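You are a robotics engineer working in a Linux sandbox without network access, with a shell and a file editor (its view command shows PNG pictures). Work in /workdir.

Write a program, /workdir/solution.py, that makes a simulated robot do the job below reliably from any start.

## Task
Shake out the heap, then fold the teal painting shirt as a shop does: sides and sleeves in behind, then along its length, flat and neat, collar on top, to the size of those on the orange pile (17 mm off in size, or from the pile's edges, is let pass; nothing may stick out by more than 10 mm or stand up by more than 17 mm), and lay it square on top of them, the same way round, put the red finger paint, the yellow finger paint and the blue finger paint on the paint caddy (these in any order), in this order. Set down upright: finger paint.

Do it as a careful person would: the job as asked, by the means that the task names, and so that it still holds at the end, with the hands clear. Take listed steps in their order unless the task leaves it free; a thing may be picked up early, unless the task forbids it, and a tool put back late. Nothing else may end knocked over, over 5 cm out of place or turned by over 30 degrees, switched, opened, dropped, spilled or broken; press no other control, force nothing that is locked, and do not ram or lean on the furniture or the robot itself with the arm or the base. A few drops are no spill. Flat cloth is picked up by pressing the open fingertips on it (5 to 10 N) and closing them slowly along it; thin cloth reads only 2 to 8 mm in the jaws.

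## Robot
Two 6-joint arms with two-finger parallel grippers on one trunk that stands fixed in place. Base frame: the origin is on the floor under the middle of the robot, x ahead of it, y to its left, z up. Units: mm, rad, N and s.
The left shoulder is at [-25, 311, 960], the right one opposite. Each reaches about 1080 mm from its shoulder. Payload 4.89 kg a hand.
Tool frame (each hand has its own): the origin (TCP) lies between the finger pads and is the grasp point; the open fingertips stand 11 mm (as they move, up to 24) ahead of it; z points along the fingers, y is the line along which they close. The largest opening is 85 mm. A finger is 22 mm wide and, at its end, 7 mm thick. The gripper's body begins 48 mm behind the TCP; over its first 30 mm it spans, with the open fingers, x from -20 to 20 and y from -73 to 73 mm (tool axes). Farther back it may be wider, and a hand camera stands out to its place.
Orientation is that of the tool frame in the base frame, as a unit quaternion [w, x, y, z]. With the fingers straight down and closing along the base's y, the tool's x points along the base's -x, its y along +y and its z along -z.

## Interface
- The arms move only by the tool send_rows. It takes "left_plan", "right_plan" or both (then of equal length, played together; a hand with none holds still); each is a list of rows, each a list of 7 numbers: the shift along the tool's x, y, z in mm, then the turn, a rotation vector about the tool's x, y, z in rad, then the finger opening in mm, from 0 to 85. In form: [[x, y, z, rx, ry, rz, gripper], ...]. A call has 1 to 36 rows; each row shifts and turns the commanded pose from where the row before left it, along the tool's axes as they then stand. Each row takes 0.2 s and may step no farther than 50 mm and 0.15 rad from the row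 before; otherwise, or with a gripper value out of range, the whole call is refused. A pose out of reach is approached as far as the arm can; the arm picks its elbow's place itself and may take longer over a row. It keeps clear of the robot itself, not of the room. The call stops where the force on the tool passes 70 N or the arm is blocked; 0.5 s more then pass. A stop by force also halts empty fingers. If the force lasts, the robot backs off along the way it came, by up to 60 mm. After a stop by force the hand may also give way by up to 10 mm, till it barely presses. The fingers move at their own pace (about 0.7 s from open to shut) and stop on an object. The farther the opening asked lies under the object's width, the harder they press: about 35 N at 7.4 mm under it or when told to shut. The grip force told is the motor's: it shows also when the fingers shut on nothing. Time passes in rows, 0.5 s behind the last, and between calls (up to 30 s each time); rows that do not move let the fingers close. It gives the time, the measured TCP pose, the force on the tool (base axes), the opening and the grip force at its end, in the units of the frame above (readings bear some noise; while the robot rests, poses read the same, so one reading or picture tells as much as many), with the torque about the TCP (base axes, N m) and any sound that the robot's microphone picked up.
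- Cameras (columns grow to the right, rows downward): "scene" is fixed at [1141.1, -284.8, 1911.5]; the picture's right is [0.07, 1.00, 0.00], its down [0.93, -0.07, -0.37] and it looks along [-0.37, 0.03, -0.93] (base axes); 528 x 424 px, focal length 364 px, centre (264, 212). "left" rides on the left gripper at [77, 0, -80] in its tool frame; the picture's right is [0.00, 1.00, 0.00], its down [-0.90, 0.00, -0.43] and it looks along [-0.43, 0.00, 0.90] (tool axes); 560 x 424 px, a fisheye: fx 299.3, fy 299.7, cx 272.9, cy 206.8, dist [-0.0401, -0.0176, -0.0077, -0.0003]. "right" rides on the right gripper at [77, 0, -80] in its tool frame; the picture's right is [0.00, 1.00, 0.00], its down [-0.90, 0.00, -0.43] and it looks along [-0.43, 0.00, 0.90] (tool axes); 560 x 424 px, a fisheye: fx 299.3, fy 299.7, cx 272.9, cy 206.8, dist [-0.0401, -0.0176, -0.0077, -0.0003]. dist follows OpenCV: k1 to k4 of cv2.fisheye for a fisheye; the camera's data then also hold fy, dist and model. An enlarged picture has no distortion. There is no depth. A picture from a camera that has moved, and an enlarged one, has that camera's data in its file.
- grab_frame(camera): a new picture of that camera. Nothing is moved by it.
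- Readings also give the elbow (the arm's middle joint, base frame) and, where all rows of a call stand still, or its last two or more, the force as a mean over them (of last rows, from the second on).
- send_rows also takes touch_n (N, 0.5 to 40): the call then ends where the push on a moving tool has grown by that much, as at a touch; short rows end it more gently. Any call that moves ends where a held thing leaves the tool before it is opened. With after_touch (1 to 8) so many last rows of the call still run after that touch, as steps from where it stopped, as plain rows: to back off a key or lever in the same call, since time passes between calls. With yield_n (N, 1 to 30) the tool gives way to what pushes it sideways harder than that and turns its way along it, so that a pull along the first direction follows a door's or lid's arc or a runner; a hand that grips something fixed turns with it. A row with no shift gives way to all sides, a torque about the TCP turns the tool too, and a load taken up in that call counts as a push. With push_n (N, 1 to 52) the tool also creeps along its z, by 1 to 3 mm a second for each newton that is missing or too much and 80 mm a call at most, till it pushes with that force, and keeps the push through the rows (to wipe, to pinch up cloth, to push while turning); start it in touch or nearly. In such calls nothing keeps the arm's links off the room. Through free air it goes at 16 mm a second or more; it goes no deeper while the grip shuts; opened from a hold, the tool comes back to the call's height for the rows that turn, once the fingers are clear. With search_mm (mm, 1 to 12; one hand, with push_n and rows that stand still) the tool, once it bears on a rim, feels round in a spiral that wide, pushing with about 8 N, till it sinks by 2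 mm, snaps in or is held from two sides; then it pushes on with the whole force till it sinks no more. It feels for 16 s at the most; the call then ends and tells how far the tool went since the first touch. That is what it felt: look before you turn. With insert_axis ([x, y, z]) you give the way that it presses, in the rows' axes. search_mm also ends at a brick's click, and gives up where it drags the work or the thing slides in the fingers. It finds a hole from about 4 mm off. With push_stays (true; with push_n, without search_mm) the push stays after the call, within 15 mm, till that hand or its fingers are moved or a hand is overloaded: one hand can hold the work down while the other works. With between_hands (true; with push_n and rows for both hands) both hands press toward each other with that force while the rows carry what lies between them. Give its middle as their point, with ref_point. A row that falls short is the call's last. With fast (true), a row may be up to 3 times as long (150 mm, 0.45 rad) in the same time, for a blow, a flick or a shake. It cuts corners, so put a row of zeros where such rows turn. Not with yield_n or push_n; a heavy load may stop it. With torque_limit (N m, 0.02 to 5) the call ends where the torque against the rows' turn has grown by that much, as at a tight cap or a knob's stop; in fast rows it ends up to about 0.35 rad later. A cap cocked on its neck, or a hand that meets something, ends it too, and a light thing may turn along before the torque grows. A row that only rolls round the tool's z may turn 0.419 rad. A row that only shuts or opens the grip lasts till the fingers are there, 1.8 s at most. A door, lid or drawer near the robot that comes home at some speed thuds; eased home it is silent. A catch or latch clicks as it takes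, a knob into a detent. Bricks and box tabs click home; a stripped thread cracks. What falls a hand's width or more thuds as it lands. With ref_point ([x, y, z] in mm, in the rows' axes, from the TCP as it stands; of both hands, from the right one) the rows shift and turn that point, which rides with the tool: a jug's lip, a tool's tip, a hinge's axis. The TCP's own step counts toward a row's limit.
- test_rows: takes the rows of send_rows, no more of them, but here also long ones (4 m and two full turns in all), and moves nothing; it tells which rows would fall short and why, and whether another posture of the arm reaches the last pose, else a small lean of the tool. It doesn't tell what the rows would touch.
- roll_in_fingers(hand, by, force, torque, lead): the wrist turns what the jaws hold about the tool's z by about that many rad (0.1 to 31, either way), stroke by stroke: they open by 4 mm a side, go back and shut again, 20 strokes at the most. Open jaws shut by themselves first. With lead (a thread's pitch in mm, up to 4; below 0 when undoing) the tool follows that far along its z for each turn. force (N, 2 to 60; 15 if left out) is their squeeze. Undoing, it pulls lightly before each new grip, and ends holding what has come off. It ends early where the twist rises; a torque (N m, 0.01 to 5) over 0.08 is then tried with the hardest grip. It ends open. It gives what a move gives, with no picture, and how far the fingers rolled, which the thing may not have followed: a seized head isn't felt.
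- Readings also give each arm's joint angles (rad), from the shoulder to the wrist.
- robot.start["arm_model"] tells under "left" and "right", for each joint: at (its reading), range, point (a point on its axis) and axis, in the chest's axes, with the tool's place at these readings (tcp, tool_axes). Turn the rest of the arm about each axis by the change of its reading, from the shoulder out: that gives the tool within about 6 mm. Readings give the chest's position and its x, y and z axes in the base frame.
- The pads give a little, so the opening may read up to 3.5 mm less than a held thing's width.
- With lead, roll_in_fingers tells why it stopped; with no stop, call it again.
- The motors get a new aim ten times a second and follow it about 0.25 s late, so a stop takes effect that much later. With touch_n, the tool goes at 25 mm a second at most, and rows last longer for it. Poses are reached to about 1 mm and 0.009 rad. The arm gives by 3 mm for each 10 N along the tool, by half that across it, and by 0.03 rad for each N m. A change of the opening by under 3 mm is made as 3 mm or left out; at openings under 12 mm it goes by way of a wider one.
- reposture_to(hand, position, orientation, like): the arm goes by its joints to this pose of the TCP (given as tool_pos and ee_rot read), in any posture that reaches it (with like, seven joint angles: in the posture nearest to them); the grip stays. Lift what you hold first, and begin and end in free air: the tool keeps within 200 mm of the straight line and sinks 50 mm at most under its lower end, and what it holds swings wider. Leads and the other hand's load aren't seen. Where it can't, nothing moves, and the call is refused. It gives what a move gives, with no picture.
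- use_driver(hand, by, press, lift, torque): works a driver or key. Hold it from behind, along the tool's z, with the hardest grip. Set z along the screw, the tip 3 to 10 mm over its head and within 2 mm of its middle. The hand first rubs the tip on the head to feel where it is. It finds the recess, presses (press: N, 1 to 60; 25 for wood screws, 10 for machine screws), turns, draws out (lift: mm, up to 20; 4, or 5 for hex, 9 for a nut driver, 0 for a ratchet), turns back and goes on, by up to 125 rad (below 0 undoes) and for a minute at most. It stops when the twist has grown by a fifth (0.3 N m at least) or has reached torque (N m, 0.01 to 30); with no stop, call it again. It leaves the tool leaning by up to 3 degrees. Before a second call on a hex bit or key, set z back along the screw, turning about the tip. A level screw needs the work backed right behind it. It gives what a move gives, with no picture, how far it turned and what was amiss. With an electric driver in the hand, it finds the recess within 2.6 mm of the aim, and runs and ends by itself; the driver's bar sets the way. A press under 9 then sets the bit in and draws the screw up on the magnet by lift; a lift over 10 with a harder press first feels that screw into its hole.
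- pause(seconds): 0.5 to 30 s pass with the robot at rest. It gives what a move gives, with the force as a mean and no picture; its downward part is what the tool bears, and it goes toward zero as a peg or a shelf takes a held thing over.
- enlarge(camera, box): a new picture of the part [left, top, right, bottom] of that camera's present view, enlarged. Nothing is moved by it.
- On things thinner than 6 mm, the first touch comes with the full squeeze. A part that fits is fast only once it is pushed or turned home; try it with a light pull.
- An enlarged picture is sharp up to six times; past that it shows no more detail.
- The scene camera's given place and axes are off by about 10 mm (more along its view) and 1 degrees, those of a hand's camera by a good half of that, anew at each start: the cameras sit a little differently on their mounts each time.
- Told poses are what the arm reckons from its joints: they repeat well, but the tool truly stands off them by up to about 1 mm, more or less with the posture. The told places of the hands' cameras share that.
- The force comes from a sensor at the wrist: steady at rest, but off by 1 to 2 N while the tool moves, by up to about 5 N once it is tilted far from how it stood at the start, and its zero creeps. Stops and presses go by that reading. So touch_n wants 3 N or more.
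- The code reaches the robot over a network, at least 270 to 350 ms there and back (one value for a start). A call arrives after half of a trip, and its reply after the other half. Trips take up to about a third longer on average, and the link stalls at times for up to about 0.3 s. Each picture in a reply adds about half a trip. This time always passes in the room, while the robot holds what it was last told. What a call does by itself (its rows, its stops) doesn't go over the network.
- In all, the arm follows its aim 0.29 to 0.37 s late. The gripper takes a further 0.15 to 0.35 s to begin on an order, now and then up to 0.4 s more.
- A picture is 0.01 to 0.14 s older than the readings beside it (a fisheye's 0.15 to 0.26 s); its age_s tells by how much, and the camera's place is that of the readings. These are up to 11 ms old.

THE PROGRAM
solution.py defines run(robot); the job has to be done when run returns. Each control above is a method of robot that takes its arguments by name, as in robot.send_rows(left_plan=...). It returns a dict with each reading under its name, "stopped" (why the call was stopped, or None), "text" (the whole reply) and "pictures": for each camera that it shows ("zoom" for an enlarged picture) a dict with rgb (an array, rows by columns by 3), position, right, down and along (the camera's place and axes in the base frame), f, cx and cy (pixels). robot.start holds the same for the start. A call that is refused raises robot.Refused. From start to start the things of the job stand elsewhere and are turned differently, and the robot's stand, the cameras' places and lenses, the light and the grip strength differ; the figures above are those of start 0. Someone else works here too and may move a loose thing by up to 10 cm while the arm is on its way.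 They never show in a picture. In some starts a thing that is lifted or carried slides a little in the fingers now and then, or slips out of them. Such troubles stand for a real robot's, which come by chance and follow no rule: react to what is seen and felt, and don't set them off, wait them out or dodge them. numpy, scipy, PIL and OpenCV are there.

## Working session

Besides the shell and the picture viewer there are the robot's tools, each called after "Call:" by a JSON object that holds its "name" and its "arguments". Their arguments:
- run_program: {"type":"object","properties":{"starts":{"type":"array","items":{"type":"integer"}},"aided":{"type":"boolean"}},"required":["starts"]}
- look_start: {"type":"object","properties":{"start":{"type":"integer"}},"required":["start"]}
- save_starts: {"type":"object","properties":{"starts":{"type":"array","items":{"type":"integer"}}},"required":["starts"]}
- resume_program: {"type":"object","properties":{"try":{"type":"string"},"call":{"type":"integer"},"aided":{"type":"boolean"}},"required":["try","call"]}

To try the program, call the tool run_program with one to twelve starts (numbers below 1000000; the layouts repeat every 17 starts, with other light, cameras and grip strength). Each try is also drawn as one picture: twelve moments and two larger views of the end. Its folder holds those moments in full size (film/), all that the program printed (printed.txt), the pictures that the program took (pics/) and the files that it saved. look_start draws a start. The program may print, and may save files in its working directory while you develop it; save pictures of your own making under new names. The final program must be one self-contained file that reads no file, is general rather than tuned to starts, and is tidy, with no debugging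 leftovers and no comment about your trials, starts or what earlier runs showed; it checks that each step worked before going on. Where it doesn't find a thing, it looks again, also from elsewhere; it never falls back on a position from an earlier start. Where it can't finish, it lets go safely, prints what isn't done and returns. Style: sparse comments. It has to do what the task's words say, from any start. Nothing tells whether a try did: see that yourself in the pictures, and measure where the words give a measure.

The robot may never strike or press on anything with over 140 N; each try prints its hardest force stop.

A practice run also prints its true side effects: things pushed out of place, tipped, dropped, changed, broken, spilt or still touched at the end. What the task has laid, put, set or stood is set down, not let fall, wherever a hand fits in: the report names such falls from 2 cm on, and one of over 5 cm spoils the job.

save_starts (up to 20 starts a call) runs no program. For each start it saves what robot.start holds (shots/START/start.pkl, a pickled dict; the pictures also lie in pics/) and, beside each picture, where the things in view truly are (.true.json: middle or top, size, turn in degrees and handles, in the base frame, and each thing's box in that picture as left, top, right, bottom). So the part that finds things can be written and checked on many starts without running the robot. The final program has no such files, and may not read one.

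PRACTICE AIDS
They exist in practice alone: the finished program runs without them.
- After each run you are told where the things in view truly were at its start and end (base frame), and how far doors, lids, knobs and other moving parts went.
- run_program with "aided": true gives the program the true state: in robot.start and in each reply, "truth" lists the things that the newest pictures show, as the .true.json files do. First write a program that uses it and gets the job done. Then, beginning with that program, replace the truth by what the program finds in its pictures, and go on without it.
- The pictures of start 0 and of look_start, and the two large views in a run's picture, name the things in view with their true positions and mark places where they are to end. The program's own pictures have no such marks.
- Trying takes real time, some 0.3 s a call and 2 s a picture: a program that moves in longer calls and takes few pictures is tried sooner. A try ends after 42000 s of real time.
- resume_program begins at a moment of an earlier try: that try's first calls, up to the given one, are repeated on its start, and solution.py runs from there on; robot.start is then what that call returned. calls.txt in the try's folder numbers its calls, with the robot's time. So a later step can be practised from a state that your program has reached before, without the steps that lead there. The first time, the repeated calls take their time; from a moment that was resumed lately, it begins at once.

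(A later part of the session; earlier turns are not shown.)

Call:
{"name": "run_program", "arguments": {"starts": [521,522,523,524,525,526,527,528,529,530,531,532]}}

```text
start 521: the program ran to its end; ended at 309 s after 113 calls; force stops 0; side effects: none; picture: runs/043_start521/film.png
truly, at the start (base frame, mm): teal painting shirt middle [817.0, 239.0, 772.0], its own corners (two of the hem, then the upper outer ends) [[734.0, 215.0, 742.0], [808.0, 242.0, 741.0], [875.0, 145.0, 741.0], [752.0, 306.0, 741.0]], the middle of its top edge [909.0, 220.0, 742.0], 20% lying open; finger paint middle [752.0, -688.0, 772.0], turned -82.0 degrees; paint caddy middle [954.0, -719.0, 761.0], turned -12.0 degrees; finger paint middle [780.0, -766.0, 772.0], turned 47.0 degrees; finger paint middle [606.0, -757.0, 760.0], turned -91.0 degrees; folded painting shirt middle [837.0, -50.0, 771.0], turned -105.0 degrees; folded painting shirt middle [844.0, -62.0, 750.0], turned -107.0 degrees
truly, at the end (base frame, mm): teal painting shirt middle [825.0, -45.0, 798.0], its own corners (two of the hem, then the upper outer ends) [[907.0, -9.0, 809.0], [895.0, -107.0, 786.0], [883.0, -27.0, 800.0], [878.0, -93.0, 810.0]], the middle of its top edge [921.0, -67.0, 783.0], 26% lying open; finger paint middle [991.0, -697.0, 774.0], turned -77.0 degrees; paint caddy middle [954.0, -719.0, 761.0], turned -12.0 degrees; finger paint middle [925.0, -739.0, 779.0], turned 70.0 degrees; finger paint middle [984.0, -756.0, 775.0], turned -16.0 degrees; paint board middle [798.0, -724.0, 743.0], turned -82.0 degrees; folded painting shirt middle [833.0, -49.0, 771.0], turned -104.0 degrees; folded painting shirt middle [840.0, -61.0, 750.0], turned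 -107.0 degrees
The folded shirt measures 225 x 192 mm and lies within 8 mm of the pile's edges.
All steps are done.

start 522: the program ran to its end; ended at 315 s after 120 calls; force stops 0; side effects: none; picture: runs/043_start522/film.png
truly, at the start (base frame, mm): teal painting shirt middle [799.0, 245.0, 772.0], its own corners (two of the hem, then the upper outer ends) [[714.0, 229.0, 742.0], [791.0, 249.0, 741.0], [847.0, 146.0, 741.0], [742.0, 318.0, 741.0]], the middle of its top edge [889.0, 217.0, 742.0], 21% lying open; finger paint middle [727.0, -703.0, 772.0], turned -71.0 degrees; paint caddy middle [907.0, -658.0, 761.0], turned -124.0 degrees; finger paint middle [742.0, -774.0, 772.0], turned 54.0 degrees; finger paint middle [672.0, -764.0, 772.0], turned -71.0 degrees
truly, at the end (base frame, mm): teal painting shirt middle [862.0, -45.0, 795.0], its own corners (two of the hem, then the upper outer ends) [[922.0, 32.0, 805.0], [954.0, -80.0, 790.0], [929.0, -32.0, 787.0], [926.0, -67.0, 801.0]], the middle of its top edge [966.0, -26.0, 783.0], 29% lying open; finger paint middle [922.0, -693.0, 777.0], turned -81.0 degrees; paint caddy middle [908.0, -658.0, 761.0], turned -124.0 degrees; finger paint middle [906.0, -619.0, 777.0], turned 68.0 degrees; finger paint middle [949.0, -648.0, 774.0], turned -74.0 degrees; paint board middle [778.0, -729.0, 743.0], turned -71.0 degrees; folded painting shirt middle [866.0, -46.0, 771.0], turned -85.0 degrees; folded painting shirt middle [880.0, -50.0, 750.0], turned -88.0 degrees
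The folded shirt measures 231 x 210 mm and lies within 12 mm of the pile's edges.
That is not as neat as was asked.
All steps are done.

start 523: the program ran to its end; ended at 306 s after 115 calls; force stops 0; side effects: none; picture: runs/043_start523/film.png
truly, at the start (base frame, mm): teal painting shirt middle [854.0, 490.0, 772.0], its own corners (two of the hem, then the upper outer ends) [[768.0, 479.0, 742.0], [846.0, 494.0, 741.0], [897.0, 388.0, 741.0], [801.0, 566.0, 741.0]], the middle of its top edge [942.0, 457.0, 742.0], 20% lying open; finger paint middle [808.0, -417.0, 772.0], turned -67.0 degrees; paint caddy middle [1007.0, -501.0, 759.0], turned 119.0 degrees; finger paint middle [836.0, -497.0, 772.0], turned -67.0 degrees; finger paint middle [758.0, -482.0, 772.0], turned -67.0 degrees; paint board middle [861.0, -441.0, 743.0], turned -67.0 degrees
truly, at the end (base frame, mm): teal painting shirt middle [876.0, 240.0, 796.0], its own corners (two of the hem, then the upper outer ends) [[934.0, 329.0, 801.0], [949.0, 226.0, 790.0], [929.0, 275.0, 802.0], [942.0, 214.0, 802.0]], the middle of its top edge [982.0, 252.0, 783.0], 28% lying open; finger paint middle [1020.0, -459.0, 777.0], turned -67.0 degrees; paint caddy middle [1007.0, -501.0, 759.0], turned 119.0 degrees; finger paint middle [1000.0, -538.0, 773.0], turned -70.0 degrees; finger paint middle [1046.0, -510.0, 773.0], turned -79.0 degrees; paint board middle [861.0, -441.0, 743.0], turned -67.0 degrees; folded painting shirt middle [883.0, 233.0, 771.0], turned -85.0 degrees; folded painting shirt middle [897.0, 229.0, 750.0], turned -87.0 degrees
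The folded shirt measures 232 x 205 mm and lies within 14 mm of the pile's edges.
All steps are done.

start 524: the program ran to its end; ended at 333 s after 129 calls; force stops 0; side effects: paint tub blue tipped; paint tub blue was dropped, not set down; finger paint was let fall 8 cm into its place; picture: runs/043_start524/film.png
truly, at the start (base frame, mm): teal painting shirt middle [787.0, 341.0, 772.0], its own corners (two of the hem, then the upper outer ends) [[703.0, 322.0, 742.0], [779.0, 344.0, 741.0], [839.0, 243.0, 741.0], [728.0, 412.0, 741.0]], the middle of its top edge [878.0, 316.0, 742.0], 21% lying open; finger paint middle [757.0, -604.0, 772.0], turned 29.0 degrees; paint caddy middle [925.0, -622.0, 761.0], turned -106.0 degrees; finger paint middle [756.0, -699.0, 772.0], turned -81.0 degrees; finger paint middle [683.0, -666.0, 772.0], turned -81.0 degrees; paint board middle [794.0, -650.0, 743.0], turned -81.0 degrees
truly, at the end (base frame, mm): teal painting shirt middle [880.0, 72.0, 799.0], its own corners (two of the hem, then the upper outer ends) [[935.0, 107.0, 804.0], [954.0, 36.0, 798.0], [931.0, 113.0, 812.0], [928.0, 14.0, 805.0]], the middle of its top edge [974.0, 37.0, 783.0], 26% lying open; finger paint middle [914.0, -599.0, 777.0], turned 49.0 degrees; paint caddy middle [927.0, -622.0, 761.0], turned -105.0 degrees; finger paint middle [960.0, -602.0, 777.0], turned -63.0 degrees; finger paint middle [785.0, -698.0, 766.0], turned -43.0 degrees; paint board middle [794.0, -650.0, 743.0], turned -81.0 degrees
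The folded shirt measures 225 x 189 mm and lies within 3 mm of the pile's edges.
Stopped: the red paint could not be set down. Not done: put the paints on the caddy.

start 525: the program ran to its end; ended at 302 s after 122 calls; force stops 0; side effects: none; picture: runs/043_start525/film.png
truly, at the start (base frame, mm): teal painting shirt middle [824.0, 398.0, 772.0], its own corners (two of the hem, then the upper outer ends) [[738.0, 386.0, 742.0], [816.0, 403.0, 741.0], [869.0, 298.0, 741.0], [769.0, 474.0, 741.0]], the middle of its top edge [913.0, 368.0, 742.0], 21% lying open; finger paint middle [788.0, -582.0, 772.0], turned -61.0 degrees; paint caddy middle [913.0, -561.0, 761.0], turned -61.0 degrees; finger paint middle [819.0, -640.0, 772.0], turned -115.0 degrees; finger paint middle [744.0, -651.0, 772.0], turned -61.0 degrees
truly, at the end (base frame, mm): teal painting shirt middle [925.0, 113.0, 797.0], its own corners (two of the hem, then the upper outer ends) [[1004.0, 173.0, 804.0], [1009.0, 72.0, 794.0], [983.0, 126.0, 797.0], [967.0, 77.0, 812.0]], the middle of its top edge [1027.0, 114.0, 783.0], 27% lying open; finger paint middle [926.0, -521.0, 777.0], turned -55.0 degrees; paint caddy middle [913.0, -561.0, 761.0], turned -61.0 degrees; finger paint middle [906.0, -598.0, 777.0], turned -153.0 degrees; finger paint middle [954.0, -575.0, 777.0], turned -50.0 degrees; paint board middle [843.0, -599.0, 743.0], turned -61.0 degrees; folded painting shirt middle [927.0, 113.0, 771.0], turned -91.0 degrees; folded painting shirt middle [938.0, 103.0, 750.0], turned -93.0 degrees
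The folded shirt measures 226 x 195 mm and lies within 5 mm of the pile's edges.
All steps are done.

start 526: the program ran to its end; ended at 302 s after 114 calls; force stops 0; side effects: none; picture: runs/043_start526/film.png
truly, at the start (base frame, mm): teal painting shirt middle [788.0, 496.0, 772.0], its own corners (two of the hem, then the upper outer ends) [[703.0, 483.0, 742.0], [780.0, 500.0, 741.0], [833.0, 395.0, 741.0], [733.0, 571.0, 741.0]], the middle of its top edge [877.0, 465.0, 742.0], 20% lying open; finger paint middle [869.0, -434.0, 772.0], turned -81.0 degrees; paint caddy middle [958.0, -512.0, 761.0], turned -107.0 degrees; finger paint middle [826.0, -516.0, 772.0], turned -107.0 degrees; finger paint middle [751.0, -435.0, 772.0], turned -127.0 degrees
truly, at the end (base frame, mm): teal painting shirt middle [946.0, 226.0, 797.0], its own corners (two of the hem, then the upper outer ends) [[1028.0, 262.0, 801.0], [1013.0, 179.0, 785.0], [1011.0, 249.0, 798.0], [1007.0, 172.0, 801.0]], the middle of its top edge [1049.0, 193.0, 783.0], 28% lying open; finger paint middle [942.0, -476.0, 777.0], turned -87.0 degrees; paint caddy middle [958.0, -512.0, 761.0], turned -107.0 degrees; finger paint middle [993.0, -492.0, 777.0], turned -101.0 degrees; finger paint middle [977.0, -547.0, 777.0], turned -125.0 degrees; paint board middle [881.0, -489.0, 743.0], turned -107.0 degrees; folded painting shirt middle [946.0, 218.0, 771.0], turned -106.0 degrees
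The folded shirt measures 229 x 196 mm and lies within 12 mm of the pile's edges.
All steps are done.

start 527: the program ran to its end; ended at 314 s after 115 calls; force stops 0; side effects: none; picture: runs/043_start527/film.png
truly, at the start (base frame, mm): teal painting shirt middle [737.0, 237.0, 772.0], its own corners (two of the hem, then the upper outer ends) [[652.0, 223.0, 742.0], [729.0, 241.0, 741.0], [783.0, 137.0, 741.0], [681.0, 311.0, 741.0]], the middle of its top edge [826.0, 207.0, 742.0], 21% lying open; finger paint middle [767.0, -667.0, 772.0], turned -73.0 degrees; paint caddy middle [957.0, -681.0, 761.0], turned 20.0 degrees; finger paint middle [787.0, -749.0, 772.0], turned -73.0 degrees; finger paint middle [666.0, -760.0, 769.0], turned -111.0 degrees
truly, at the end (base frame, mm): teal painting shirt middle [885.0, -39.0, 797.0], its own corners (two of the hem, then the upper outer ends) [[953.0, 32.0, 804.0], [960.0, -66.0, 794.0], [955.0, -5.0, 796.0], [939.0, -82.0, 810.0]], the middle of its top edge [993.0, -47.0, 783.0], 27% lying open; finger paint middle [975.0, -647.0, 777.0], turned -61.0 degrees; paint caddy middle [957.0, -681.0, 761.0], turned 20.0 degrees; finger paint middle [943.0, -717.0, 777.0], turned -65.0 degrees; finger paint middle [1006.0, -704.0, 777.0], turned -147.0 degrees; paint board middle [817.0, -695.0, 743.0], turned -73.0 degrees; folded painting shirt middle [891.0, -37.0, 771.0], turned -90.0 degrees
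The folded shirt measures 225 x 194 mm and lies within 7 mm of the pile's edges.
All steps are done.

start 528: the program ran to its end; ended at 314 s after 116 calls; force stops 0; side effects: none; picture: runs/043_start528/film.png
truly, at the start (base frame, mm): teal painting shirt middle [866.0, 495.0, 772.0], its own corners (two of the hem, then the upper outer ends) [[781.0, 479.0, 742.0], [858.0, 499.0, 741.0], [914.0, 396.0, 741.0], [809.0, 568.0, 741.0]], the middle of its top edge [956.0, 467.0, 742.0], 20% lying open; finger paint middle [833.0, -443.0, 772.0], turned -97.0 degrees; paint caddy middle [1002.0, -512.0, 761.0], turned -17.0 degrees; finger paint middle [825.0, -535.0, 772.0], turned -80.0 degrees; finger paint middle [757.0, -474.0, 772.0], turned -97.0 degrees
truly, at the end (base frame, mm): teal painting shirt middle [918.0, 201.0, 796.0], its own corners (two of the hem, then the upper outer ends) [[992.0, 238.0, 802.0], [1004.0, 188.0, 798.0], [986.0, 231.0, 799.0], [972.0, 154.0, 804.0]], the middle of its top edge [1028.0, 200.0, 783.0], 28% lying open; finger paint middle [968.0, -529.0, 777.0], turned -98.0 degrees; paint caddy middle [1002.0, -512.0, 761.0], turned -17.0 degrees; finger paint middle [1016.0, -551.0, 777.0], turned -73.0 degrees; finger paint middle [1037.0, -495.0, 777.0], turned -94.0 degrees; paint board middle [868.0, -489.0, 743.0], turned -97.0 degrees; folded painting shirt middle [926.0, 199.0, 771.0], turned -89.0 degrees; folded painting shirt middle [937.0, 191.0, 750.0], turned -92.0 degrees
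The folded shirt measures 231 x 197 mm and lies within 10 mm of the pile's edges.
All steps are done.

start 529: the program ran to its end; ended at 303 s after 115 calls; force stops 0; side effects: none; picture: runs/043_start529/film.png
truly, at the start (base frame, mm): teal painting shirt middle [747.0, 443.0, 772.0], its own corners (two of the hem, then the upper outer ends) [[660.0, 436.0, 742.0], [739.0, 448.0, 741.0], [785.0, 340.0, 741.0], [697.0, 522.0, 741.0]], the middle of its top edge [833.0, 407.0, 742.0], 21% lying open; finger paint middle [770.0, -502.0, 772.0], turned -99.0 degrees; paint caddy middle [947.0, -587.0, 761.0], turned -26.0 degrees; finger paint middle [768.0, -584.0, 772.0], turned 72.0 degrees; finger paint middle [692.0, -531.0, 772.0], turned -99.0 degrees; paint board middle [803.0, -550.0, 743.0], turned -99.0 degrees
truly, at the end (base frame, mm): teal painting shirt middle [904.0, 175.0, 795.0], its own corners (two of the hem, then the upper outer ends) [[988.0, 246.0, 801.0], [998.0, 161.0, 795.0], [958.0, 208.0, 792.0], [945.0, 128.0, 797.0]], the middle of its top edge [1011.0, 188.0, 783.0], 28% lying open; finger paint middle [941.0, -550.0, 778.0], turned -96.0 degrees; paint caddy middle [949.0, -588.0, 761.0], turned -26.0 degrees; finger paint middle [969.0, -623.0, 775.0], turned 82.0 degrees; finger paint middle [990.0, -576.0, 774.0], turned -101.0 degrees; paint board middle [803.0, -550.0, 743.0], turned -99.0 degrees
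The folded shirt measures 227 x 196 mm and lies within 7 mm of the pile's edges.
All steps are done.

start 530: the program ran to its end; ended at 322 s after 117 calls; force stops 0; side effects: none; picture: runs/043_start530/film.png
truly, at the start (base frame, mm): teal painting shirt middle [861.0, 192.0, 772.0], its own corners (two of the hem, then the upper outer ends) [[777.0, 173.0, 742.0], [853.0, 195.0, 741.0], [914.0, 95.0, 741.0], [801.0, 263.0, 741.0]], the middle of its top edge [952.0, 168.0, 742.0], 20% lying open; finger paint middle [779.0, -731.0, 772.0], turned -67.0 degrees; paint caddy middle [933.0, -715.0, 761.0], turned 94.0 degrees; finger paint middle [807.0, -811.0, 772.0], turned -67.0 degrees; finger paint middle [726.0, -816.0, 772.0], turned 31.0 degrees
truly, at the end (base frame, mm): teal painting shirt middle [895.0, -97.0, 794.0], its own corners (two of the hem, then the upper outer ends) [[956.0, -72.0, 795.0], [983.0, -128.0, 790.0], [959.0, -71.0, 798.0], [946.0, -141.0, 803.0]], the middle of its top edge [1001.0, -117.0, 783.0], 28% lying open; finger paint middle [959.0, -683.0, 777.0], turned -64.0 degrees; paint caddy middle [933.0, -715.0, 761.0], turned 94.0 degrees; finger paint middle [906.0, -747.0, 777.0], turned -76.0 degrees; finger paint middle [964.0, -745.0, 777.0], turned 23.0 degrees; paint board middle [833.0, -754.0, 743.0], turned -67.0 degrees; folded painting shirt middle [900.0, -95.0, 771.0], turned -97.0 degrees; folded painting shirt middle [909.0, -111.0, 750.0], turned -100.0 degrees
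The folded shirt measures 231 x 207 mm and lies within 16 mm of the pile's edges.
That is not as neat as was asked.
All steps are done.

start 531: the program ran to its end; ended at 338 s after 133 calls; force stops 0; side effects: none; picture: runs/043_start531/film.png
truly, at the start (base frame, mm): teal painting shirt middle [735.0, 435.0, 772.0], its own corners (two of the hem, then the upper outer ends) [[650.0, 420.0, 742.0], [727.0, 438.0, 741.0], [783.0, 335.0, 741.0], [678.0, 509.0, 741.0]], the middle of its top edge [824.0, 406.0, 742.0], 21% lying open; finger paint middle [741.0, -501.0, 772.0], turned -84.0 degrees; paint caddy middle [944.0, -533.0, 760.0], turned 70.0 degrees; finger paint middle [744.0, -585.0, 772.0], turned -84.0 degrees; finger paint middle [673.0, -548.0, 772.0], turned -84.0 degrees; paint board middle [785.0, -539.0, 743.0], turned -84.0 degrees
truly, at the end (base frame, mm): teal painting shirt middle [919.0, 180.0, 796.0], its own corners (two of the hem, then the upper outer ends) [[993.0, 242.0, 800.0], [1011.0, 167.0, 788.0], [972.0, 219.0, 796.0], [962.0, 141.0, 804.0]], the middle of its top edge [1024.0, 186.0, 783.0], 27% lying open; finger paint middle [981.0, -511.0, 774.0], turned -105.0 degrees; paint caddy middle [944.0, -533.0, 760.0], turned 70.0 degrees; finger paint middle [911.0, -550.0, 779.0], turned -99.0 degrees; finger paint middle [963.0, -568.0, 775.0], turned -66.0 degrees; paint board middle [785.0, -539.0, 743.0], turned -84.0 degrees
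The folded shirt measures 228 x 199 mm and lies within 10 mm of the pile's edges.
All steps are done.

start 532: the program ran to its end; ended at 341 s after 127 calls; force stops 0; side effects: none; picture: runs/043_start532/film.png
truly, at the start (base frame, mm): teal painting shirt middle [789.0, 138.0, 772.0], its own corners (two of the hem, then the upper outer ends) [[702.0, 131.0, 742.0], [781.0, 143.0, 741.0], [828.0, 35.0, 741.0], [738.0, 217.0, 741.0]], the middle of its top edge [876.0, 103.0, 742.0], 21% lying open; finger paint middle [776.0, -796.0, 772.0], turned -80.0 degrees; paint caddy middle [929.0, -868.0, 761.0], turned -69.0 degrees; finger paint middle [773.0, -866.0, 772.0], turned -163.0 degrees; finger paint middle [595.0, -793.0, 759.0], turned 88.0 degrees; folded painting shirt middle [837.0, -130.0, 771.0], turned -61.0 degrees; folded painting shirt middle [849.0, -136.0, 750.0], turned -64.0 degrees
truly, at the end (base frame, mm): teal painting shirt middle [834.0, -132.0, 797.0], its own corners (two of the hem, then the upper outer ends) [[872.0, -71.0, 802.0], [914.0, -115.0, 787.0], [892.0, -83.0, 786.0], [901.0, -137.0, 804.0]], the middle of its top edge [930.0, -71.0, 783.0], 29% lying open; finger paint middle [948.0, -830.0, 777.0], turned -69.0 degrees; paint caddy middle [929.0, -868.0, 761.0], turned -69.0 degrees; finger paint middle [918.0, -905.0, 777.0], turned 154.0 degrees; finger paint middle [970.0, -890.0, 777.0], turned -79.0 degrees; paint board middle [796.0, -838.0, 743.0], turned -97.0 degrees; folded painting shirt middle [836.0, -131.0, 771.0], turned -62.0 degrees; folded painting shirt middle [849.0, -137.0, 750.0], turned -64.0 degrees
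The folded shirt measures 237 x 209 mm and lies within 15 mm of the pile's edges.
That is not as neat as was asked.
All steps are done.
```

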